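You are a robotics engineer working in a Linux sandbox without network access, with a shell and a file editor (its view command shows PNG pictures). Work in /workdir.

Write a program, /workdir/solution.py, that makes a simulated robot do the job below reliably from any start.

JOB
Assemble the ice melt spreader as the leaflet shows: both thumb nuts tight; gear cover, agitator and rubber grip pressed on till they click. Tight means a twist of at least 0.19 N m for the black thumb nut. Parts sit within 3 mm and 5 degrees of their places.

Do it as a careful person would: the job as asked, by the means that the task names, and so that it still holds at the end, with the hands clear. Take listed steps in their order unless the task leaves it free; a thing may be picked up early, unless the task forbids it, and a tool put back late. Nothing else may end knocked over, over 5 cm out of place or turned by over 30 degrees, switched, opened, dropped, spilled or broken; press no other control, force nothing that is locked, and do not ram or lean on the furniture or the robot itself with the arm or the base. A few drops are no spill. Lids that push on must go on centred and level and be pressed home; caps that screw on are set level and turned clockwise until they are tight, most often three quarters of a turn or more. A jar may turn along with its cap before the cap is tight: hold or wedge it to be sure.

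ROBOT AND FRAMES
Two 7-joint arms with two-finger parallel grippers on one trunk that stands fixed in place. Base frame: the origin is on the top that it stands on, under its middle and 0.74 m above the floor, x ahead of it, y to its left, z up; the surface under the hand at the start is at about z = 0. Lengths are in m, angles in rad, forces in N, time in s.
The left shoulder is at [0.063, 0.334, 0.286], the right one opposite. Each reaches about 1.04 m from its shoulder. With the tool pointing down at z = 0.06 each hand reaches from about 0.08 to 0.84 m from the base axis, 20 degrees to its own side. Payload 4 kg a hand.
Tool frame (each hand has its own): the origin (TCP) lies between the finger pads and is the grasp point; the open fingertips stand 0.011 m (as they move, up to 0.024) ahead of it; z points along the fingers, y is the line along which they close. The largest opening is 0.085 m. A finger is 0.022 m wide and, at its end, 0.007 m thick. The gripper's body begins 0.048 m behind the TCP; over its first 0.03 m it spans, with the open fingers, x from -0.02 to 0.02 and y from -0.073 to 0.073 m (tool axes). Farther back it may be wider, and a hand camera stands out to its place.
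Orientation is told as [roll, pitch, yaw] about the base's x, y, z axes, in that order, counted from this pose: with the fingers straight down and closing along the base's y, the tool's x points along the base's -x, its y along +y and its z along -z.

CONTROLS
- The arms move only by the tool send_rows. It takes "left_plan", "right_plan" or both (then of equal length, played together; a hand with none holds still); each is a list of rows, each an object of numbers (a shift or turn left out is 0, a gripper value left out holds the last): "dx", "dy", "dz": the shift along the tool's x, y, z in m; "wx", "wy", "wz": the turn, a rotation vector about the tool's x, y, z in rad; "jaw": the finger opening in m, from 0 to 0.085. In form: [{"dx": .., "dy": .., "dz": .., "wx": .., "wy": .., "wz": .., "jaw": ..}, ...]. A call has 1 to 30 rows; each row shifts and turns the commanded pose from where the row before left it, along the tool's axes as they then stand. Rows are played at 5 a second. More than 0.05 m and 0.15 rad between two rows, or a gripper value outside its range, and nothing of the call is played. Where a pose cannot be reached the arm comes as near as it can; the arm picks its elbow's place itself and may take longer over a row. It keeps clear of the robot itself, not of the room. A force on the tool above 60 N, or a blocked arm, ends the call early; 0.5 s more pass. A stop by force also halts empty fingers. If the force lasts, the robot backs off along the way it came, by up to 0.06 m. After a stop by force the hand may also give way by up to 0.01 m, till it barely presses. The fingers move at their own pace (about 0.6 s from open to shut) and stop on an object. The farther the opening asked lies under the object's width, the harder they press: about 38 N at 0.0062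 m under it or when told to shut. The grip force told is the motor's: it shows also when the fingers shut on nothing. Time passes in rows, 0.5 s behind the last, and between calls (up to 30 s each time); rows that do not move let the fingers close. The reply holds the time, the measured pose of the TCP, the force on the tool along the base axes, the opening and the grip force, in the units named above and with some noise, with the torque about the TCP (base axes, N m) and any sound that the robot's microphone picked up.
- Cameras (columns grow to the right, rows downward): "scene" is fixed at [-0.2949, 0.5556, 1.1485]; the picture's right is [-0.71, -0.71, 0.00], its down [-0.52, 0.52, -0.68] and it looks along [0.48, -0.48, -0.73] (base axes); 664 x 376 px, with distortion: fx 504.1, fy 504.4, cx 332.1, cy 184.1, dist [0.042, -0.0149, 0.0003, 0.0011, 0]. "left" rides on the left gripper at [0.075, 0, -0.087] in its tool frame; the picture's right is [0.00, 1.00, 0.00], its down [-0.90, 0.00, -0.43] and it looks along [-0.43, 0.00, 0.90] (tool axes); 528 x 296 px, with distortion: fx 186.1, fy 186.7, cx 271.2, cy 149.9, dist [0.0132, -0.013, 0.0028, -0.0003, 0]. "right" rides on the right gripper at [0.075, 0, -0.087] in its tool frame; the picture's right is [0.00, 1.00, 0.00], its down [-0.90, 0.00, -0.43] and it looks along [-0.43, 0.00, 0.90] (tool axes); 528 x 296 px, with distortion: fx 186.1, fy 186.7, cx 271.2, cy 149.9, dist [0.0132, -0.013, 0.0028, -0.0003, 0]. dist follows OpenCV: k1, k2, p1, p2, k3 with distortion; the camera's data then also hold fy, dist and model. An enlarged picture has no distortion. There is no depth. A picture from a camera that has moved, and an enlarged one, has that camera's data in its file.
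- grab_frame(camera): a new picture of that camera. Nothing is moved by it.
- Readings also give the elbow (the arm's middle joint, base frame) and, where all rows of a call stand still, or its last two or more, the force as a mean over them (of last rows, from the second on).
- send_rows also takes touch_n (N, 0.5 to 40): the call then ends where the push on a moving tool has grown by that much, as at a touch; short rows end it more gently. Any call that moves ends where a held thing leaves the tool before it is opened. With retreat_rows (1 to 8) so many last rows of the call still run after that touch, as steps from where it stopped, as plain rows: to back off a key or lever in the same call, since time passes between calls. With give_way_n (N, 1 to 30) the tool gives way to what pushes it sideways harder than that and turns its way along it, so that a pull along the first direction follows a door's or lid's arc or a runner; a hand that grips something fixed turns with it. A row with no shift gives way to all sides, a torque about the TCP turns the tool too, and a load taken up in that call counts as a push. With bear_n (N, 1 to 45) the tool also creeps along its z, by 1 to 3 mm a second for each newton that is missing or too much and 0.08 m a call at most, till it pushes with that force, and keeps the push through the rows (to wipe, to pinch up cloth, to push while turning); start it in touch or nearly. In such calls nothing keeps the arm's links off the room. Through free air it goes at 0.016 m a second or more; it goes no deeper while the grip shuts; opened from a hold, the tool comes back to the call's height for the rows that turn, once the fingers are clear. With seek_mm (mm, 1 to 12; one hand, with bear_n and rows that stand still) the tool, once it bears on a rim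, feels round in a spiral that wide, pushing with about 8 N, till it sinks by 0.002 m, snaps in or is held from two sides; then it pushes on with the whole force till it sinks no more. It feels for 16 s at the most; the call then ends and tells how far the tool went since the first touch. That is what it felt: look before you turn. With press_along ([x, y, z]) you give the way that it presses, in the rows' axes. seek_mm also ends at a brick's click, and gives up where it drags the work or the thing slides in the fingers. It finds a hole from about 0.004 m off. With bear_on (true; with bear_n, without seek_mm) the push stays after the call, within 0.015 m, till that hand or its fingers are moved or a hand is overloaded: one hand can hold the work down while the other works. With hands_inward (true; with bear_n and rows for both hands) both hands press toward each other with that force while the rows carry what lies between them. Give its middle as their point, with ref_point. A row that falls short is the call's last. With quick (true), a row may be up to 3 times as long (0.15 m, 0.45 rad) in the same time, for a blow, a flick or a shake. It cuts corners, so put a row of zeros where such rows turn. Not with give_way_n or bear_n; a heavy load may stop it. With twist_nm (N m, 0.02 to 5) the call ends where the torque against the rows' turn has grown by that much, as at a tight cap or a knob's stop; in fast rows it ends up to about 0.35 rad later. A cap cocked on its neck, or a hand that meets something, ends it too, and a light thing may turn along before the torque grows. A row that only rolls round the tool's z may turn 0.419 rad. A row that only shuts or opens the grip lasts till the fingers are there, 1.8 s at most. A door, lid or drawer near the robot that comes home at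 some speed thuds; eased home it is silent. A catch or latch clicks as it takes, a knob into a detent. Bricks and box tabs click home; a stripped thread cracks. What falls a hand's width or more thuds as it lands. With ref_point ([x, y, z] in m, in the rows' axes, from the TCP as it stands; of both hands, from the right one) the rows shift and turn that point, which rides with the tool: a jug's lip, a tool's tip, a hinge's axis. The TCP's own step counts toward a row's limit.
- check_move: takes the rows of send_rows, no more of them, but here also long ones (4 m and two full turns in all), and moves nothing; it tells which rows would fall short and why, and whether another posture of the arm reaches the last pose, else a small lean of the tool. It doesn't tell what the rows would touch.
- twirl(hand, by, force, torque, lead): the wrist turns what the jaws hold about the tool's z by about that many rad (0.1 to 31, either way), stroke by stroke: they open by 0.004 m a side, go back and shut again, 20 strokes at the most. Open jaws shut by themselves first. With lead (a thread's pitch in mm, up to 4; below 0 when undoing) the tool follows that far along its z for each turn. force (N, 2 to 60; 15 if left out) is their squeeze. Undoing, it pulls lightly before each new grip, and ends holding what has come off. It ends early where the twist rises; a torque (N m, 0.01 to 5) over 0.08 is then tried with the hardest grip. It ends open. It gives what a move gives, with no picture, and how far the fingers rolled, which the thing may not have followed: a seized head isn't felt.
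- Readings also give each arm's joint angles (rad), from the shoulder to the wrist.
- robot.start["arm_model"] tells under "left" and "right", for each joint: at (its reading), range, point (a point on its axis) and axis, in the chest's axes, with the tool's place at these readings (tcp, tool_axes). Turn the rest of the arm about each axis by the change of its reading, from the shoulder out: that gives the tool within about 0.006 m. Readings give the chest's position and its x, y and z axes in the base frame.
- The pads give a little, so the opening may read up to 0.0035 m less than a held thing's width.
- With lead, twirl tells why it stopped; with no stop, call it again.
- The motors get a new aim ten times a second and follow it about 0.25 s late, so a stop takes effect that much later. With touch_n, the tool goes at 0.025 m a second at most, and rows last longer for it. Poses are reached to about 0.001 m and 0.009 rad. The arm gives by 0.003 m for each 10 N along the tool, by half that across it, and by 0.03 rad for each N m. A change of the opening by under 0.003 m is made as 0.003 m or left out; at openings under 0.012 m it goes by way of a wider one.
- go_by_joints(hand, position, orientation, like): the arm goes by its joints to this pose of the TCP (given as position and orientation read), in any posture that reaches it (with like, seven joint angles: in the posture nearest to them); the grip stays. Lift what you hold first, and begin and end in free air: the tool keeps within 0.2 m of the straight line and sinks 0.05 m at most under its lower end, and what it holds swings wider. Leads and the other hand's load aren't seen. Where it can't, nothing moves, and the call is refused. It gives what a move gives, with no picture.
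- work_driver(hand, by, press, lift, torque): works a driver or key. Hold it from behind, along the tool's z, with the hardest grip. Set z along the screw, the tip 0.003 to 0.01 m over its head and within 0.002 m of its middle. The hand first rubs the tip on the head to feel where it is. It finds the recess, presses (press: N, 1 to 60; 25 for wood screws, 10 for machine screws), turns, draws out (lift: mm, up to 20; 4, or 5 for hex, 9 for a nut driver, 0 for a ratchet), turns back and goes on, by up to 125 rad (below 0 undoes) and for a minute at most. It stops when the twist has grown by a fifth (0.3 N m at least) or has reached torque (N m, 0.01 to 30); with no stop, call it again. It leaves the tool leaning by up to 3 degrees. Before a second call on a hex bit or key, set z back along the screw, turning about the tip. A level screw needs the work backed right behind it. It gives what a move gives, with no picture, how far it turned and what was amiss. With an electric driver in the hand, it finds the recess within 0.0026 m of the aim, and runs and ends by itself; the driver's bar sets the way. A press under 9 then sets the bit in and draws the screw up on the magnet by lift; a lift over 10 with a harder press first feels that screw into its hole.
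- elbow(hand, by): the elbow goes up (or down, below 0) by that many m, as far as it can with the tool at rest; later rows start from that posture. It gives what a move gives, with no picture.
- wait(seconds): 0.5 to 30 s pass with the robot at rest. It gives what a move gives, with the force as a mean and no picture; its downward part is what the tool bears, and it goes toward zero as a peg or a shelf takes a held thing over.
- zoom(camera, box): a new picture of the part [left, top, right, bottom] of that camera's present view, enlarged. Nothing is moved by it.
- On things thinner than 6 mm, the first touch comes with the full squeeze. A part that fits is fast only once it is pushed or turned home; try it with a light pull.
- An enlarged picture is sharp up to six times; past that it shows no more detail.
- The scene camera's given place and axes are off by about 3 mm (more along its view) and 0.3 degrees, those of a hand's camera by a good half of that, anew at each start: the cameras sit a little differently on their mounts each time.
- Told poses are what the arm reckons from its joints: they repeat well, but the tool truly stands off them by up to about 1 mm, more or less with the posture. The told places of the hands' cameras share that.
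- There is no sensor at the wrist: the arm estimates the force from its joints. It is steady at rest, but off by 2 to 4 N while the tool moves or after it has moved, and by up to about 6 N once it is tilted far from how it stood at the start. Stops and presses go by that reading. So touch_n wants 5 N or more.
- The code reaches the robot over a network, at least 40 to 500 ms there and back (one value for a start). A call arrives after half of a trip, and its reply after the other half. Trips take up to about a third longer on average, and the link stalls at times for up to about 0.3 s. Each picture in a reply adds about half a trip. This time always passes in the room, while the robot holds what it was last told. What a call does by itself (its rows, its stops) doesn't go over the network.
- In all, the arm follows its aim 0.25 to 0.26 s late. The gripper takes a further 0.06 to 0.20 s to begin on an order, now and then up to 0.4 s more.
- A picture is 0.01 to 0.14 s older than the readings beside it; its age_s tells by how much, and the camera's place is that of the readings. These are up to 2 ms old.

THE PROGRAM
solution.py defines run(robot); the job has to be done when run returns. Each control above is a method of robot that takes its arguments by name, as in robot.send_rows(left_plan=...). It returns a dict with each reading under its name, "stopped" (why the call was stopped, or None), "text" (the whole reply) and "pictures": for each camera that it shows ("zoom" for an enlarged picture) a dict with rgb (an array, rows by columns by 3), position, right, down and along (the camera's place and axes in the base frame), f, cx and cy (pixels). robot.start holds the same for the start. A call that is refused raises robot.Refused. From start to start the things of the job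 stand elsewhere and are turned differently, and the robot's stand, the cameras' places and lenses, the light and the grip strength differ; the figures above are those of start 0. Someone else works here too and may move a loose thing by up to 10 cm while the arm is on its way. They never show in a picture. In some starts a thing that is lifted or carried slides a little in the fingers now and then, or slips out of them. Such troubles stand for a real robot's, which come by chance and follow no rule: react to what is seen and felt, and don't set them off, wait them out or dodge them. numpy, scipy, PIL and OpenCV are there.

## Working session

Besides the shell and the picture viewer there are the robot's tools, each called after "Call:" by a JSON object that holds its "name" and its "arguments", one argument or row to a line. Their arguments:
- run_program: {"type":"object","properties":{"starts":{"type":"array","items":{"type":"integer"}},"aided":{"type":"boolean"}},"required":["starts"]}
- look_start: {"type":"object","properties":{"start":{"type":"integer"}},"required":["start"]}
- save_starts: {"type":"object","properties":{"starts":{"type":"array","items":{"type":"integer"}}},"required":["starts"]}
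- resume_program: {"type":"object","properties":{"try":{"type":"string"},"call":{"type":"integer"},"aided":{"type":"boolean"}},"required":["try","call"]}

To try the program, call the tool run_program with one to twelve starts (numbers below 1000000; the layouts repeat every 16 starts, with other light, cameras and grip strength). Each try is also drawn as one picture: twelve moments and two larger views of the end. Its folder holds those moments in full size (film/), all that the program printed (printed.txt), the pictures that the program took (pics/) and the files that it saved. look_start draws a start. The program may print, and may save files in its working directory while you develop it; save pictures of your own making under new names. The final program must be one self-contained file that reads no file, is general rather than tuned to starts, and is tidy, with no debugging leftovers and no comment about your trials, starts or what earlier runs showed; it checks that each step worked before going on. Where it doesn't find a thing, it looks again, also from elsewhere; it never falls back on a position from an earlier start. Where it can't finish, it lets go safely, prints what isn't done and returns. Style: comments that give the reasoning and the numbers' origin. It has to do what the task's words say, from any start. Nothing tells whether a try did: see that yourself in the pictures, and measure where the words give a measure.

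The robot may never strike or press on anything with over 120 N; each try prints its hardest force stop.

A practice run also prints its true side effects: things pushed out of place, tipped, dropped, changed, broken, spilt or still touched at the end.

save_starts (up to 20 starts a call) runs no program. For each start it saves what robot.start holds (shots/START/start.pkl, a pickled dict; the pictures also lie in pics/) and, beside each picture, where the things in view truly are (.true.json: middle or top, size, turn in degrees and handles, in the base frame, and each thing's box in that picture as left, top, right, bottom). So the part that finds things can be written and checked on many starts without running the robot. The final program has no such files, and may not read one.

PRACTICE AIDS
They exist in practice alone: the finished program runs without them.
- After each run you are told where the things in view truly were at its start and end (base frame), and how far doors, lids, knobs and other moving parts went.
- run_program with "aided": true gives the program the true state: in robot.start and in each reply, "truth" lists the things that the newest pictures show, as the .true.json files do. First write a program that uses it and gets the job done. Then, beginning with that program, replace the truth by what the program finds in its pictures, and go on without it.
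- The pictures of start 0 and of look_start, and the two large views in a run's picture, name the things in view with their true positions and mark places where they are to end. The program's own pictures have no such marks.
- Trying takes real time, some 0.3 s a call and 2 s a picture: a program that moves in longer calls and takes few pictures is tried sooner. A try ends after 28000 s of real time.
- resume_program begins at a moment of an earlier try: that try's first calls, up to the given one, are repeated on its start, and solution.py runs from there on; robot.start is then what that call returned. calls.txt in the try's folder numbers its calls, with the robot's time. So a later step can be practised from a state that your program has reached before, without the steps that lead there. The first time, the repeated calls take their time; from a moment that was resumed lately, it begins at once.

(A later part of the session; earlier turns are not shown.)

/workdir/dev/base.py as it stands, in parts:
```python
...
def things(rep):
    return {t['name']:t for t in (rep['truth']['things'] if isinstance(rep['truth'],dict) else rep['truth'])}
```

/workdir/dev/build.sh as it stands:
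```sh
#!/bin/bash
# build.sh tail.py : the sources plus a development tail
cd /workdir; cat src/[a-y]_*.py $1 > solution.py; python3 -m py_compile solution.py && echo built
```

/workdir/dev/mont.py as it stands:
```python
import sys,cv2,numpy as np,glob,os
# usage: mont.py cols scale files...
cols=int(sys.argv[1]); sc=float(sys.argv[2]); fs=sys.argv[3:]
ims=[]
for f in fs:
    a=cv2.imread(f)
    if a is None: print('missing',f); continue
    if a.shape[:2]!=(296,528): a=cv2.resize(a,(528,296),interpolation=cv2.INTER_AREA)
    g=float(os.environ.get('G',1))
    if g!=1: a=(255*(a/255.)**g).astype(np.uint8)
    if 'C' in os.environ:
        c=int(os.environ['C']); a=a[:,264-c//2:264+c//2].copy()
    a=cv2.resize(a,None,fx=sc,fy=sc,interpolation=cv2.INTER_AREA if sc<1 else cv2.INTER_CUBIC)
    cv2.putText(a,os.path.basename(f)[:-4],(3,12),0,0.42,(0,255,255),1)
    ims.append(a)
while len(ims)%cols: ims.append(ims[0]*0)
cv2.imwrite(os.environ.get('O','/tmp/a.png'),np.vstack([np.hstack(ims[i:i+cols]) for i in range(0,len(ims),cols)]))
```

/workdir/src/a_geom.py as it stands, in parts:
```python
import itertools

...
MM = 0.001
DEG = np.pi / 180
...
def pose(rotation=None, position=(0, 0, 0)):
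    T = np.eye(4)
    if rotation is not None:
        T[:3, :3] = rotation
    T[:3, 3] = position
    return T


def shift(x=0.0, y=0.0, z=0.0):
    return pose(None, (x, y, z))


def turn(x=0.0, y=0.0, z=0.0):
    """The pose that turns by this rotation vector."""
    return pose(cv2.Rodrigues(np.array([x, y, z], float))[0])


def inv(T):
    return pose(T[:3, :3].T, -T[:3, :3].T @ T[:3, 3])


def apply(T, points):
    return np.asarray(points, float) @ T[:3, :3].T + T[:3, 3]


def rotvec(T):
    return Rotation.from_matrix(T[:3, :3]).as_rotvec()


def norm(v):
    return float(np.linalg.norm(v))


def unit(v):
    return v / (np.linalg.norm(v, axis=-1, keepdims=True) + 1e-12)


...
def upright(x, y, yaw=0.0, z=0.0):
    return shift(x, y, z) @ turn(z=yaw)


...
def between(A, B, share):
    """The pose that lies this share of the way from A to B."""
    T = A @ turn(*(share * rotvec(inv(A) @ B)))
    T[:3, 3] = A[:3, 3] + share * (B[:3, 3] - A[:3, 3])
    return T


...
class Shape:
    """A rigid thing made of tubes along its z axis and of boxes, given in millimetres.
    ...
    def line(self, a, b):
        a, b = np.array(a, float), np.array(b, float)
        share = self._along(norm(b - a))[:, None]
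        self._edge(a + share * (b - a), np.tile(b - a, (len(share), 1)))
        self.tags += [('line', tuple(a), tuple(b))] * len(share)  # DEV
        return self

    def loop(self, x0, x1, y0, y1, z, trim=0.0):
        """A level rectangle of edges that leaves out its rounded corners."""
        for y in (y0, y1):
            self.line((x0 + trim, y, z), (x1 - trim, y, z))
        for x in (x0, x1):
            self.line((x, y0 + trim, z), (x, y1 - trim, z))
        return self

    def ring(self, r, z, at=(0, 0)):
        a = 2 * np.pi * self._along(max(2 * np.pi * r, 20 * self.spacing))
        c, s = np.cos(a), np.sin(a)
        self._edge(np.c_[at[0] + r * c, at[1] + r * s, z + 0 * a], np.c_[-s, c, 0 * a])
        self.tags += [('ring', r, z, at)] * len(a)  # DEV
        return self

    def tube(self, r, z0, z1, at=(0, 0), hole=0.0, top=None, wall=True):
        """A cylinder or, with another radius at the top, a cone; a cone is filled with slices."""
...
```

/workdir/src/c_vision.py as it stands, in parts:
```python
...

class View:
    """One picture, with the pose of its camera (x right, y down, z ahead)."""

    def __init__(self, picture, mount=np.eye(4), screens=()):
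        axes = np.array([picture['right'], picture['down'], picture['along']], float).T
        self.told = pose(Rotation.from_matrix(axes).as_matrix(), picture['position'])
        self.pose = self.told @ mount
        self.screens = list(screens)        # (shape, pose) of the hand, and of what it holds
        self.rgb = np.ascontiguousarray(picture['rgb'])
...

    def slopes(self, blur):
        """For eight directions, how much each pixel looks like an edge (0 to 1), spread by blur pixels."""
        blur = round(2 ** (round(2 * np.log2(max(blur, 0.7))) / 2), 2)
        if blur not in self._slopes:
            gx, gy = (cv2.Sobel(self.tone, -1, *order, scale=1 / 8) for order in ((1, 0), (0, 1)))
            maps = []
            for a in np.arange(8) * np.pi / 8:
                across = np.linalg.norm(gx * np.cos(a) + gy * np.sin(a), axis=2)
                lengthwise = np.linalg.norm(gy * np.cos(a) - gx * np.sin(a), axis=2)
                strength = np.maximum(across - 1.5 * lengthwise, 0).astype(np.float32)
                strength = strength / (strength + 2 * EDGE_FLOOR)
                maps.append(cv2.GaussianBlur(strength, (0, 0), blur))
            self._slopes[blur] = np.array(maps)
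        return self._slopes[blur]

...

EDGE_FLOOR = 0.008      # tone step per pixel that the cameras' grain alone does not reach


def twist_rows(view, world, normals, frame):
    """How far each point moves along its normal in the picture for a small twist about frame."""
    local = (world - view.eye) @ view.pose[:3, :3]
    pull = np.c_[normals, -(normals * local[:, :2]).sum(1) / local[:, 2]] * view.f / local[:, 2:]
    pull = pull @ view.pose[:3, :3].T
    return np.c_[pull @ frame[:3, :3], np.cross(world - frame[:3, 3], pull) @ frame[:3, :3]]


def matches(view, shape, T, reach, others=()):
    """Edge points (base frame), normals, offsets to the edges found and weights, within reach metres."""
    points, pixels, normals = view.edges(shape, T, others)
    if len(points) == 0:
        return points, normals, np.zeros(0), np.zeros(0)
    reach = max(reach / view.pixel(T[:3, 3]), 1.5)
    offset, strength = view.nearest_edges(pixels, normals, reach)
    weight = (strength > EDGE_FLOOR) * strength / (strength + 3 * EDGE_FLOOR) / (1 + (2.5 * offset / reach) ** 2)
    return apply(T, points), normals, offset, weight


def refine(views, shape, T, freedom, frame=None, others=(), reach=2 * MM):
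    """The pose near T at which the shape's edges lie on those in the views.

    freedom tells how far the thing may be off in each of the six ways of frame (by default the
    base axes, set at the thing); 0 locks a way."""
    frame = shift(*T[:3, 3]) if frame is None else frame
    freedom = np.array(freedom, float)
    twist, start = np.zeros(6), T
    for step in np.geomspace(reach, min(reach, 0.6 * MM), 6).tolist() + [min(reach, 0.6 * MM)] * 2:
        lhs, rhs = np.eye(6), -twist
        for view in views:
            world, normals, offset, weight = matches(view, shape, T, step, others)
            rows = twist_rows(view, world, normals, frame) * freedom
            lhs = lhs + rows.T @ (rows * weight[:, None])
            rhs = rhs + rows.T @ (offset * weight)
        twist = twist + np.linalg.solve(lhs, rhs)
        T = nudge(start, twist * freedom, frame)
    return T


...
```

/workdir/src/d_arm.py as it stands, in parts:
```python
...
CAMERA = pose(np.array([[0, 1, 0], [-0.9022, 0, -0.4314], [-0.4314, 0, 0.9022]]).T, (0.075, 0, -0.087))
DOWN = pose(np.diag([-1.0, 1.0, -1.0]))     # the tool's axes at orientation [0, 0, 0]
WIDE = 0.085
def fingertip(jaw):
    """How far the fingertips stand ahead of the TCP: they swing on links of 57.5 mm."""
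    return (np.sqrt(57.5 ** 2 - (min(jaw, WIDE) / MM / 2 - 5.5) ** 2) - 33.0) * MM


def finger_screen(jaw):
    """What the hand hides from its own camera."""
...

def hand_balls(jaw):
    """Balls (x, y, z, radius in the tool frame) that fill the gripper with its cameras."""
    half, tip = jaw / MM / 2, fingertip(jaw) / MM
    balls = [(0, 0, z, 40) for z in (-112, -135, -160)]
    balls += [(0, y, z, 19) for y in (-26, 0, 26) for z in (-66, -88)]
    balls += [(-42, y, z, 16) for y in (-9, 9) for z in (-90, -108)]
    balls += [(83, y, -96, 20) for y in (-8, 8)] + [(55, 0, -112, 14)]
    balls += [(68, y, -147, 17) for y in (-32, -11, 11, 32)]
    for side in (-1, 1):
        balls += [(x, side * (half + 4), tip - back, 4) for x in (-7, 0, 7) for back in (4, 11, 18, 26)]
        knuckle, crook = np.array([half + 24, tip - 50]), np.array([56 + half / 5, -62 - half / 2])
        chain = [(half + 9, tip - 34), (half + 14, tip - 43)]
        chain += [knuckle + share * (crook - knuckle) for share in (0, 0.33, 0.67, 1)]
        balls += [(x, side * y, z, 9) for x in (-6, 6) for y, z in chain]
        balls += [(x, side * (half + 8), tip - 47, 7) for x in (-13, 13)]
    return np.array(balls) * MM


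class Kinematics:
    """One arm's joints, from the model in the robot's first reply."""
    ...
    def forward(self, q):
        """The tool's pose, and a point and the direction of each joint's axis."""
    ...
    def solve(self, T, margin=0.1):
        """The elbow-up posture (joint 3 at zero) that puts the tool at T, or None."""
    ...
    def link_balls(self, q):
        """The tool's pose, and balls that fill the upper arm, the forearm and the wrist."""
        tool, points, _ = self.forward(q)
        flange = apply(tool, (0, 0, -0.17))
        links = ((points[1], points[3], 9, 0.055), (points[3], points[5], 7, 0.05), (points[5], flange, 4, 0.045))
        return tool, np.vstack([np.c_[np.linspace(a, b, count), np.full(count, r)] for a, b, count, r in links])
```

```bash
cd /workdir
python3 - <<'EOF'
import re
p='/workdir/src/c_vision.py'; s=open(p).read()
a=s.index('class View:'); b=s.index('    def slopes(self, blur):')
new='''EDGE_FLOOR = 0.008      # tone step per pixel that the cameras' grain alone does not reach


class Camera:
    """A pinhole camera (x right, y down, z ahead) with the shapes that ride in front of it."""

    def __init__(self, T, f, centre, size, screens=()):
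        self.pose, self.f, self.screens = T, float(f), list(screens)
        self.centre, self.size = np.array(centre, float), np.array(size)

    @property
    def eye(self):
        return self.pose[:3, 3]

    def project(self, points):
        local = (points - self.eye) @ self.pose[:3, :3]
        return self.centre + self.f * local[..., :2] / np.maximum(local[..., 2:], 1e-3)

    def pixel(self, point):
        """The width of a pixel at this point."""
        return max((point - self.eye) @ self.pose[:3, 2], 0.02) / self.f

    def on_level(self, pixels, z):
        """Where the rays through pixels meet the level z."""
        rays = (np.atleast_2d(pixels) - self.centre) / self.f
        rays = np.c_[rays, np.ones(len(rays))] @ self.pose[:3, :3].T
        return self.eye + rays * (z - self.eye[2]) / np.minimum(rays[:, 2:], -1e-3)

    def inside(self, pixels, border=3):
        return ((pixels >= border) & (pixels <= self.size - 1 - border)).all(-1)

    def clear(self, points, others=()):
        """Which points lie in the picture with neither the robot nor other things before them."""
        seen = self.inside(self.project(points))
        for shape, T in [*self.screens, *others]:
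            back = inv(T)
            seen[seen] = ~shape.hides(apply(back, points[seen]), apply(back, self.eye), 0.7 * MM)
        return seen

    def edges(self, shape, T, others=()):
        """The shape's visible edge points (own frame), their pixels and their normals in the picture."""
        eye = apply(inv(T), self.eye)
        points, tangents = shape.edges(eye)
        world = apply(T, points)
        pixels = self.project(world)
        run = self.project(apply(T, points + 0.1 * MM * tangents)) - pixels
        # An edge that runs along the line of sight has no direction in the picture.
        seen = np.linalg.norm(run, axis=1) > 0.25 * 0.1 * MM / self.pixel(T[:3, 3])
        seen &= self.clear(world, others)
        seen[seen] = ~shape.hides(points[seen], eye)
        self.last_tags = [t for t, s in zip(getattr(shape, 'last_tags', []), seen) if s]  # DEV
        run = unit(run[seen])
        return points[seen], pixels[seen], np.c_[-run[:, 1], run[:, 0]]


class View(Camera):
    """One picture without distortion. mount corrects the camera's told pose."""

    def __init__(self, picture, mount=np.eye(4), screens=()):
        axes = np.array([picture['right'], picture['down'], picture['along']], float).T
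        self.told = pose(Rotation.from_matrix(axes).as_matrix(), picture['position'])
        self.rgb = np.ascontiguousarray(picture['rgb'])
        # cx and cy count from a pixel's corner, OpenCV from its middle.
        cx, cy, f = picture['cx'] - 0.5, picture['cy'] - 0.5, picture['f']
        super().__init__(self.told @ mount, f, (cx, cy), self.rgb.shape[1::-1], screens)
        if 'dist' in picture:
            own, plain = (np.array([[f, 0, cx], [0, fy, cy], [0, 0, 1.0]]) for fy in (picture.get('fy', f), f))
            maps = cv2.initUndistortRectifyMap(own, np.array(picture['dist'], float), None, plain,
                                               self.rgb.shape[1::-1], cv2.CV_32FC1)
            self.rgb = cv2.remap(self.rgb, *maps, cv2.INTER_LINEAR, borderMode=cv2.BORDER_REPLICATE)
        # The square root gives edges on black parts a fair weight beside those on bright ones.
        self.tone = cv2.GaussianBlur(np.sqrt(self.rgb.astype(np.float32) / 255), (0, 0), 0.8)
        self._slopes = {}

'''
s=s[:a]+new+s[b:]
s=s.replace('''

EDGE_FLOOR = 0.008      # tone step per pixel that the cameras' grain alone does not reach


def twist_rows''','''

def twist_rows''')
s=s.replace('''            rows = twist_rows(view, world, normals, frame) * freedom
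''','''            rows = twist_rows(view, world, normals, frame) * freedom
            weight = trust(view, weight, T, step)
''')
s=s.replace('''def refine(views''','''def trust(view, weight, T, reach):
    """Weights for a fit. Neighbouring edge points share their errors (bevels, shading), so a whole
    picture counts as some 25 measurements of 0.2 mm each, and as less while the match is rough."""
    return weight * 25 / (weight.sum() + 25) * (view.pixel(T[:3, 3]) / max(0.2 * MM, reach / 8)) ** 2


def refine(views''')
open(p,'w').write(s)

p='/workdir/src/a_geom.py'; s=open(p).read()
s+='''
    def outline(self):
        """Some points spread over the shape's outside."""
        corners = [list(itertools.product(*box.T)) for box in self.boxes]
        a = np.arange(12) * np.pi / 6
        rims = [np.c_[x + r * np.cos(a), y + r * np.sin(a), z + 0 * a]
                for x, y, z0, z1, r, _ in self.tubes for z in np.linspace(z0, z1, 2 + int((z1 - z0) / 0.02))]
        points = np.vstack(corners + rims)
        return points[np.unique(np.round(points / (8 * MM)), axis=0, return_index=True)[1]]


class Group:
    """Several shapes, each at its pose, that are treated as one."""

    def __init__(self, members):
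        self.members = [(shape, T, inv(T)) for shape, T in members]

    def edges(self, eye):
        found = [(shape.edges(apply(back, eye)), T) for shape, T, back in self.members]
        return np.vstack([apply(T, p) for (p, _), T in found]), np.vstack([t @ T[:3, :3].T for (_, t), T in found])

    def hides(self, points, eye, grow=-0.4 * MM):
        hidden = np.zeros(len(points), bool)
        for shape, _, back in self.members:
            hidden[~hidden] = shape.hides(apply(back, points[~hidden]), apply(back, eye), grow)
        return hidden

    def distance(self, points):
        return np.min([shape.distance(apply(back, points)) for shape, _, back in self.members], axis=0)

    def outline(self):
        return np.vstack([apply(T, shape.outline()) for shape, T, _ in self.members])
'''
open(p,'w').write(s)

p='/workdir/src/d_arm.py'; s=open(p).read()
s=s.replace('''def hand_balls(jaw):''','''def pad_shape(jaw):
    """The crisp edges of the two finger pads, by which a hand's camera finds its own mounting."""
    half, tip = jaw / MM / 2, fingertip(jaw) / MM
    s = Shape(1.0)
    for side in (-1, 1):
        s.line((-8, side * (half + 0.1), tip), (8, side * (half + 0.1), tip))
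        s.line((-10.85, side * half, tip - 4), (-10.85, side * half, tip - 22))
        for out in (1.6, 6.65):
            s.line((11, side * (half + out), tip - 5), (11, side * (half + out), tip - 36))
        for back in (3.7, 37.5):
            s.line((11, side * (half + 2.3), tip - back), (11, side * (half + 6.3), tip - back))
    return s


def hand_balls(jaw):''')
open(p,'w').write(s)
EOF
cat > src/b_parts.py <<'EOF'


# ---------------------------------------------------------------- the parts
# Sizes in millimetres, measured on the parts. The body's origin is on the table under the spindle's
# bushing; its x axis points to the crank. A part that stands has its origin at its foot.

POSTS = [(-52, -40), (-52, 40), (52, -40), (52, 40)]
STUDS = [(-52, -40), (52, 40)]
GRIP_POST = (-104, 0)


def body_shape():
    s = Shape(2.5).box(-63, 71, -49, 49, 1, 21).box(-123, -63, -18, 18, 1, 21)
    for at in POSTS:
        s.tube(5.8, 50, 110, at).tube(6.5, 21, 50, at, wall=False).ring(5.8, 110, at)
        if at in STUDS:
            s.tube(4, 110, 121, at).ring(3.1, 122, at)
        else:
            s.tube(3.8, 110, 116.5, at).ring(3.8, 116.4, at)
    s.tube(8.8, 30, 109, GRIP_POST).ring(7, 111.3, GRIP_POST)
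    # The gearbox's walls and the fork, each with a notch for the crank's axle.
    for y in (-1, 1):
        s.box(-26, 40, 27 * y, 31 * y, 21, 56).box(35.5, 40, 4.5 * y, 31 * y, 21, 56)
        s.box(65.3, 70.4, 4.5 * y, 10 * y, 21, 56).loop(65.3, 70.4, 4.6 * y, 10 * y, 56)
        s.line((35.4, 7 * y, 55.8), (35.4, 26 * y, 55.8)).line((39.8, 7 * y, 55.8), (39.8, 30 * y, 55.8))
        s.line((-22, 27 * y, 55.8), (35, 27 * y, 55.8)).line((-26, 31 * y, 55.4), (39, 31 * y, 55.4))
    s.box(-26, -22.5, -31, 31, 21, 56).box(35.5, 40, -5, 5, 21, 46).box(65.3, 70.4, -5, 5, 21, 46)
    s.line((-22.5, -26, 55.8), (-22.5, 26, 55.8)).line((-26.2, -30, 55.8), (-26.2, 30, 55.8))
    return s.tube(7.8, 21, 35, hole=4.6, wall=False).ring(7.8, 35).ring(5.3, 35)


def spindle_shape():
    return Shape(2.0).tube(3.9, 18, 116).tube(3.9, 0, 10).ring(3.2, 117).tube(11, 10, 18, wall=False)


def crank_shape():
    """z runs along the axle from the gear's outer face, x along the arm to the knob."""
    s = Shape(1.5).tube(19, 0, 5.5, wall=False).tube(4, 5.5, 62)
    s.tube(6.9, 14, 19).ring(6.9, 14).ring(6.9, 19).tube(6.9, 26, 47).ring(6.7, 26).ring(6.7, 46.8)
    s.box(-5.5, 41, -5.4, 5.4, 62, 66).line((-5.5, -4, 63), (-5.5, 4, 63))
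    for y, z in itertools.product((-5.3, 5.3), (62.4, 65.6)):
        s.line((-4, y, z), (28, y, z))
    return s.tube(7.6, 69, 88, (36, 0)).tube(7.6, 88, 91, (36, 0), top=5.6).ring(5.6, 91, (36, 0))


def cover_shape():
    """Its origin lies under the boss; the slot for the crank's axle is on +x."""
    s = Shape(2.0).box(-28.5, 44, -34, 34, 24, 26).loop(-28.5, 44, -34, 34, 25.8, 2).loop(-28.5, 44, -34, 34, 0, 2)
    s.box(-28.5, -26.5, -34, 34, 0, 26).box(42, 44, -34, 34, 0, 26)
    s.box(-28.5, 44, 32, 34, 0, 26).box(-28.5, 44, -34, -32, 0, 26)
    for x, y in itertools.product((-28.3, 43.8), (-33.8, 33.8)):
        s.line((x, y, 1), (x, y, 25))
    return s.tube(10.9, 26, 36, hole=4.5).ring(10.8, 35.8).ring(4.8, 35.8)


def spinner_shape():
    s = Shape(2.0).tube(44, 0, 2.5, wall=False).ring(44, 2.3)
    s.tube(10, 2.5, 22, hole=4.3).ring(9.9, 21.8).ring(4.3, 22)
    s.box(-43.5, 43.5, -1, 1, 2, 10.5).box(-1, 1, -43.5, 43.5, 2, 10.5)
    for a, b in itertools.product((-1, 1), (-1, 1)):
        s.line((12 * a, b, 10.5), (43 * a, b, 10.5)).line((b, 12 * a, 10.5), (b, 43 * a, 10.5))
    return s


def deck_shape():
    s = Shape(2.5).box(-62, 62, -50, 50, 0, 4).loop(-62, 62, -50, 50, 3.8, 8)
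    s.tube(28.5, 4, 17, hole=26).ring(28.6, 16.8).ring(26, 16.8).ring(4.8, 4.2)
    for at in POSTS:
        s.ring(4.55, 4.2, at)
    return s


def nut_shape():
    return Shape(1.0).tube(12.4, 0, 15, hole=4).ring(12.4, 14.8).ring(4.3, 15).ring(12.1, 0)


def flow_disc_shape():
    s = Shape(1.5).tube(25, 0, 3, wall=False).ring(25.1, 2.8).ring(4.85, 3, (0, 17)).ring(4.85, 3, (0, -17))
    return s.tube(8.3, 3, 19, hole=4.3).ring(8.3, 18.8).ring(4.5, 19)


def agitator_shape():
    s = Shape(1.0).tube(8.4, 0, 18).ring(8.1, 17.7).ring(8.4, 0.3).box(-22, 22, -1.5, 1.5, 0.5, 7.2)
    for a, y, z in itertools.product((-1, 1), (-1.5, 1.5), (0.8, 7.1)):
        s.line((10 * a, y, z), (21.5 * a, y, z))
    return s


def grip_shape():
    """Its origin is the middle of the open end."""
    s = Shape(2.0).tube(14.5, 0, 84, hole=10).tube(14.5, 84, 89.5, top=11.9)
    return s.ring(14.3, 0).ring(10, 0).ring(11.9, 89.5)


def hopper_shape():
    s = Shape(3.0).tube(31.8, 0, 16, hole=29).tube(31.8, 16, 55, hole=29, top=62).tube(62, 55, 80, hole=59)
    return s.ring(62, 79.8).ring(59, 80).ring(31.8, 0)


def sieve_shape():
    s = Shape(3.0).tube(58, 0, 2.5, hole=53, wall=False).tube(7.8, 0, 24).ring(7.6, 23.6)
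    for r in (58.2, 52.6, 43.2, 40.7, 32.2, 29.7):
        s.ring(r, 2)
    for a, side in itertools.product(np.arange(12) * np.pi / 6, (-1, 1)):
        s.line(*[(r * np.cos(a) - side * np.sin(a), r * np.sin(a) + side * np.cos(a), 2) for r in (22, 52)])
    return s


def holder_shape():
    return Shape(2.0).box(-28, 28, -28, 28, 0, 15).loop(-27.8, 27.8, -27.8, 27.8, 14.8, 2)


def rest_shape():
    """The crank's axle lies along x in the notches of the two uprights."""
    s = Shape(2.0).box(-27, 27, -26, 26, 0, 4).loop(-27, 27, -26, 26, 4, 1)
    for x, y in itertools.product((-11.7, 18.3), (-1, 1)):
        s.box(x - 2.3, x + 2.3, 5 * y, 16 * y, 4, 54).box(x - 2.3, x + 2.3, 0, 5 * y, 4, 46)
        s.loop(x - 2.3, x + 2.3, 5.5 * y, 16 * y, 54).line((x - 2.3, 16 * y, 6), (x - 2.3, 16 * y, 53))
        s.line((x + 2.3, 16 * y, 6), (x + 2.3, 16 * y, 53))
    return s


def leaflet_shape():
    """The leaflet's board leans back along +x; it is filled with steps that enclose it."""
    s = Shape(12.0)
    for x in np.arange(-97, 97, 12):
        s.box(x, 97, -210, 210, 0, min(265, (x + 97 + 14) * 1.5))
    return s


def trunk_shape():
    """The robot's middle post, in the base frame: a foot, a plate and a pole that leans backward."""
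    s = Shape().tube(54, 0, 60).box(-110, 55, -26, 26, 60, 112)
    for z in range(100, 900, 50):
        s.tube(28, z, z + 50, (-20 - 0.25 * (z - 75), 0))
    return s
EOF
cat > src/e_motion.py <<'EOF'


# ---------------------------------------------------------------- moving

class Trouble(Exception):
    """A step did not go as it should; it is tried again from what is then seen."""


class Thing:
    """Something in the room, with its pose once that is known."""

    def __init__(self, name, shape, margin=2 * MM):
        self.name, self.shape, self.margin = name, shape, margin
        self.pose = None
        self.set_shape(shape)

    def set_shape(self, shape):
        self.shape, self.outline = shape, shape.outline()
        self.middle = (self.outline.min(0) + self.outline.max(0)) / 2
        self.radius = np.linalg.norm(self.outline - self.middle, axis=1).max() + 5 * MM

    def centre(self, T=None):
        return apply(self.pose if T is None else T, self.middle)


class Room:
    """All that the hands must keep off."""

    def __init__(self):
        self.things = []
        self.wall = None        # a pose on the table's far edge whose x axis points into the wall

    def clearance(self, balls, skip=()):
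        """The least free space around these balls, less each obstacle's margin; 0.05 m at most."""
        centres, radii = balls[:, :3], balls[:, 3]
        # Only the fingertips have any business near the table.
        least = min(0.05, np.min(centres[:, 2] - radii - 0.2 * (radii - 4 * MM)))
        if self.wall is not None:
            # A shelf juts out from the wall to 0.11 m before the table's edge, from 0.55 m up.
            ahead = -apply(inv(self.wall), centres)[:, 0]
            shelf = np.hypot(np.maximum(ahead - 0.115, 0), np.maximum(0.54 - centres[:, 2], 0))
            least = min(least, np.min(np.minimum(ahead + 0.01, shelf) - radii))
        for thing in self.things:
            if thing.pose is None or thing in skip:
                continue
            near = np.linalg.norm(centres - thing.centre(), axis=1) - radii - thing.radius - thing.margin < least
            if near.any():
                gaps = thing.shape.distance(apply(inv(thing.pose), centres[near])) - radii[near]
                least = min(least, gaps.min() - thing.margin)
        return least


def gap(a, b):
    """The least distance between two sets of balls."""
    return float(np.min(np.linalg.norm(a[:, None, :3] - b[:, :3], axis=2) - a[:, 3:] - b[:, 3]))


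class Hand:
    """One arm with its gripper and camera."""

    def __init__(self, robot, name, room):
        self.robot, self.name, self.room, self.other = robot, name, room, None
        start = robot.start
        chest = pose(np.array(start['chest axes'], float).T, start['chest position'])
        self.arm = Kinematics(start['arm_model'][name], chest)
        column = Thing(name + ' column', Shape().tube(47, 0, 335), 6 * MM)
        column.pose = shift(*self.arm.shoulder[:2])
        self.column = column
        room.things.append(column)
        self.lens = View(start['pictures'][name])
        self.mount = np.eye(4)          # where the camera truly sits, from its told place
        self.held, self.hold = None, None   # the part in the fingers, and its pose in the tool frame
        self.note(start)
        self.aim, self.jaw = self.tool, WIDE

    # -- readings

    def note(self, reply):
        self.reply = reply
        angles = Rotation.from_euler('xyz', reply[self.name + '_orientation'])
        self.tool = pose(angles.as_matrix(), reply[self.name + '_position']) @ DOWN
        self.q = np.array(reply[self.name + '_joint angles'], float)
        self.width = reply[self.name + '_width']
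        self.force = np.array(reply[self.name + '_ft_force'], float)

    def call(self, control, **arguments):
        try:
            reply = getattr(self.robot, control)(**arguments)
        except self.robot.Refused as refusal:
            raise Trouble(f'the {self.name} arm refused {control}: {refusal}') from None
        self.note(reply)
        self.other.note(reply)
        trace(self, control, arguments, reply)  # DEV
        return reply

    # -- looking

    def screens(self, tool, jaw, load=None):
        """What hides the room from the hand's camera: the fingers and a load (shape, pose in the tool)."""
        return [(finger_screen(jaw), tool)] + ([(load[0], tool @ load[1])] if load else [])

    def load(self):
        return (self.held.shape, self.hold) if self.held else None

    def camera(self, tool, jaw, load=None):
        """The camera as it would be with the tool there."""
        return Camera(tool @ CAMERA @ self.mount, self.lens.f, self.lens.centre, self.lens.size,
                      self.screens(tool, jaw, load))

    def look(self, points=None, border=0.0, at_load=False):
        """A new picture: the whole view, or enlarged to hold these points with a border around."""
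        if points is None:
            picture = self.robot.grab_frame(camera=self.name)['pictures'][self.name]
        else:
            box = zoom_box(self.camera(self.tool, self.width), points, border)
            picture = self.robot.zoom(camera=self.name, box=box)['pictures']['zoom']
        view = View(picture, self.mount, self.screens(self.tool, self.width, None if at_load else self.load()))
        keep(view, picture)  # DEV
        return view

    # -- checking moves beforehand

    def balls(self, q, jaw):
        """The tool's pose and the balls of the arm; the first three lie at its own column."""
        tool, links = self.arm.link_balls(q)
        hand = hand_balls(round(jaw, 3))
        return tool, np.vstack([links, np.c_[apply(tool, hand[:, :3]), hand[:, 3]]])

    def clearance(self, q, jaw, skip=(), load=None, mind_other=False):
        """The least free space around the arm, and around a load (thing, pose in the tool), in posture q."""
        tool, balls = self.balls(q, jaw)
        skip = [*skip, self.held]
        least = min(self.room.clearance(balls[9:], skip), self.room.clearance(balls[:9], skip + [self.column]),
                    gap(balls[16:], balls[:7]))
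        if load:
            points = apply(tool @ load[1], load[0].outline)
            points = np.c_[points, np.full(len(points), 4 * MM)]
            least = min(least, self.room.clearance(points, skip + [load[0]]), gap(points, balls[:9]))
            balls = np.vstack([balls, points])
        if mind_other:
            least = min(least, gap(balls, self.other.balls(self.other.q, self.other.width)[1]) - 0.02)
        return least

    def line_clearance(self, poses, jaw, skip=()):
        """The least free space along straight moves through poses; negative if the arm can't follow."""
        least, last = 1.0, None
        for A, B in zip(poses, poses[1:]):
            count = 2 + int(norm(B[:3, 3] - A[:3, 3]) / 0.025)
            for share in np.linspace(0, 1, count)[(0 if last is None else 1):]:
                # The margin leaves room for the elbow, which wanders a little in straight moves.
                q = self.arm.solve(between(A, B, share), 0.15)
                if q is None or (last is not None and np.abs(q - last).max() > 1.0):
                    return -1.0
                least, last = min(least, self.clearance(q, jaw, skip)), q
                if least < 0:
                    return least
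        return least

    # -- moves

    def move(self, goal, step=0.03, jaw=None, still=0, **options):
        """Goes straight to goal, in rows of at most step, and stands still for some rows more."""
        start = self.aim
        count = max(1, int(np.ceil(max(norm(goal[:3, 3] - start[:3, 3]) / step, norm(rotvec(inv(start) @ goal)) / 0.1))))
        poses = [between(start, goal, i / count) for i in range(count + 1)]
        rows = [dict(zip(('dx', 'dy', 'dz', 'wx', 'wy', 'wz'), np.r_[D[:3, 3], rotvec(D)].tolist()))
                for D in (inv(A) @ B for A, B in zip(poses, poses[1:]))] + [{'dz': 0.0}] * still
        if jaw is not None:
            rows[0]['jaw'] = self.jaw = float(jaw)
        for first in range(0, len(rows), 30):
            reply = self.call('send_rows', **{self.name + '_plan': rows[first:first + 30]}, **options)
            if reply['stopped']:
                break
        # Rows count from the commanded pose; a stop or a press sets that to where the tool is.
        self.aim = self.tool if reply['stopped'] or 'bear_n' in options else goal
        return reply

    def reach(self, goal, step=0.03, point=(0, 0, 0), within=1.5 * MM, **options):
        """Goes straight to goal through free air, and corrects until this point of the tool is there."""
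        for attempt in range(4):
            if self.move(goal, step, **options)['stopped']:
                raise Trouble(f'the {self.name} hand met something: {self.reply["stopped"]}')
            miss = apply(self.tool, point) - apply(goal, point)
            twist = rotvec(self.tool @ inv(goal))
            if norm(miss) > 12 * MM or norm(twist) > 0.1:
                self.aim = self.tool
                raise Trouble(f'the {self.name} arm fell short')
            if norm(miss[:2]) < within and abs(miss[2]) < 1.5 * MM and norm(twist) < 0.012:
                break
            # The arm lands on a grid of about 1 mm and 0.01 rad, so a full correction overshoots.
            if attempt < 3:
                self.aim = pose(turn(*twist * (norm(twist) > 0.009))[:3, :3] @ goal[:3, :3], goal[:3, 3] + 0.7 * miss)

    def jaws(self, opening):
        self.jaw = float(np.clip(opening, 0, WIDE))
        return self.call('send_rows', **{self.name + '_plan': [{'jaw': self.jaw}, {'dz': 0.0}, {'dz': 0.0}]})

    def route(self, goal):
        """Postures that lead to the posture goal with the arm and its load in free air, or None."""
        load = (self.held, self.hold) if self.held else None

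        def room(q):
            return self.clearance(q, self.width, load=load, mind_other=True)

        def free(a, b):
            count = 2 + int(np.abs((b - a) * (0.8, 0.8, 0.5, 0.6, 0.3, 0.3, 0.12)).max() / 0.02)
            ends = [(self.arm.forward(q)[0], room(q)) for q in (a, b)]
            for share in sorted(np.linspace(0, 1, count + 1)[1:-1], key=lambda s: abs(s - 0.5)):
                q = a + share * (b - a)
                tool = self.arm.forward(q)[0]
                # 2 cm of free air on the way; less only close to an end that has less itself.
                need = min([0.02] + [left - 2 * MM + 0.15 * norm(tool[:3, 3] - T[:3, 3]) for T, left in ends])
                if room(q) < need:
                    return False
            return True

        def raised(q, z, radius=None):
            T = self.arm.forward(q)[0]
            if radius:
                T[:2, 3] = self.arm.shoulder[:2] + radius * unit(T[:2, 3] - self.arm.shoulder[:2])
            T[2, 3] = max(T[2, 3], z)
            higher = self.arm.solve(T)
            return higher if higher is not None and abs(higher[6] - q[6]) < 1.5 and room(higher) > 0.005 else None

        if free(self.q, goal):
            return [goal]
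        for radius, z in itertools.product((None, 0.42, 0.32), (0.24, 0.3, 0.36, 0.43)):
            a, b = raised(self.q, z, radius), raised(goal, z, radius)
            for via in ([a], [b], [a, b]):
                path = [self.q, *via, goal]
                if all(q is not None for q in via) and all(free(*leg) for leg in zip(path, path[1:])):
                    return path[1:]
        return None

    def travel(self, T, later=(), ask_way=True):
        """Goes to the pose T through free air; the other arm makes way for it and for later poses."""
        goal = self.arm.solve(T)
        if goal is None:
            raise Trouble(f'the {self.name} arm cannot reach its goal')
        wanted = [goal] + [q for q in map(self.arm.solve, later) if q is not None]
        if ask_way:
            self.other.make_way(wanted)
        path = self.route(goal)
        if path is None and ask_way:
            self.other.make_way(wanted + list(np.linspace(self.q, goal, 6)), 0.12)
            path = self.route(goal)
        if path is None:
            raise Trouble(f'the {self.name} arm finds no free way')
        for leg, end in enumerate(path):
            start = self.q
            # Short legs leave the robot no choice of its own about the way between.
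            count = 1 + int(np.abs((end - start) * (1, 1, 1, 0.8, 0.6, 0.6, 0.25)).max() / 0.9)
            for i in range(1, count + 1):
                q = start + (end - start) * i / count
                aim = T if leg == len(path) - 1 and i == count else self.arm.forward(q)[0]
                angles = Rotation.from_matrix((aim @ DOWN)[:3, :3]).as_euler('xyz')
                reply = self.call('go_by_joints', hand=self.name, position=aim[:3, 3].tolist(),
                                  orientation=angles.tolist(), like=q.tolist())
                self.aim = aim
                if reply['stopped'] or norm(self.tool[:3, 3] - aim[:3, 3]) > 0.01:
                    self.aim = self.tool
                    raise Trouble(f'the {self.name} arm was stopped on its way: {reply["stopped"]}')

    def make_way(self, postures, need=0.06):
        """Parks this arm so that the other one can take these postures."""
        wanted = np.vstack([self.other.balls(q, WIDE)[1][::2] for q in postures])
        now = gap(self.balls(self.q, self.width)[1], wanted)
        if now > need:
            return
        wanted = np.vstack([wanted, self.other.balls(self.other.q, WIDE)[1][::2]])
        spots = []
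        for azimuth, radius, z in itertools.product(np.arange(-100, 101, 12.5) * DEG, (0.28, 0.4, 0.52), (0.26, 0.38)):
            for yaw in (0.0, np.pi):
                # The wrist stays near the middle of its range, or at least well inside it.
                q = self.arm.solve(shift(*self.arm.shoulder[:2], z) @ turn(z=azimuth) @ upright(radius, 0, yaw + 1.0) @ DOWN)
                if q is not None and self.clearance(q, self.width) > 0.03:
                    spots.append((min(gap(self.balls(q, self.width)[1], wanted), 0.22) - 0.004 * norm(q - self.q), q))
        for room, q in sorted(spots, key=lambda spot: -spot[0])[:8]:
            if room > now and self.route(q) is not None:
                return self.travel(self.arm.forward(q)[0], ask_way=False)


def zoom_box(camera, points, border):
    """The part of the camera's view that holds these points; beyond six times it gains no detail."""
    pixels = camera.project(np.atleast_2d(points))
    low, high = np.clip(pixels.min(0), 0, camera.size), np.clip(pixels.max(0), 0, camera.size)
    span = high - low + 2 * border / camera.pixel(np.mean(np.atleast_2d(points), axis=0))
    half = camera.size / 2 * np.clip((span / camera.size).max(), 1 / 6, 0.98)
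    middle = np.clip((low + high) / 2, half, camera.size - half)
    return np.r_[middle - half, middle + half].tolist()
EOF
sed -i 's/^import itertools$/import functools\nimport itertools/' src/a_geom.py
sed -i 's/^def hand_balls(jaw):/@functools.lru_cache(maxsize=None)\ndef hand_balls(jaw):/' src/d_arm.py
```

```text
(no output)
```

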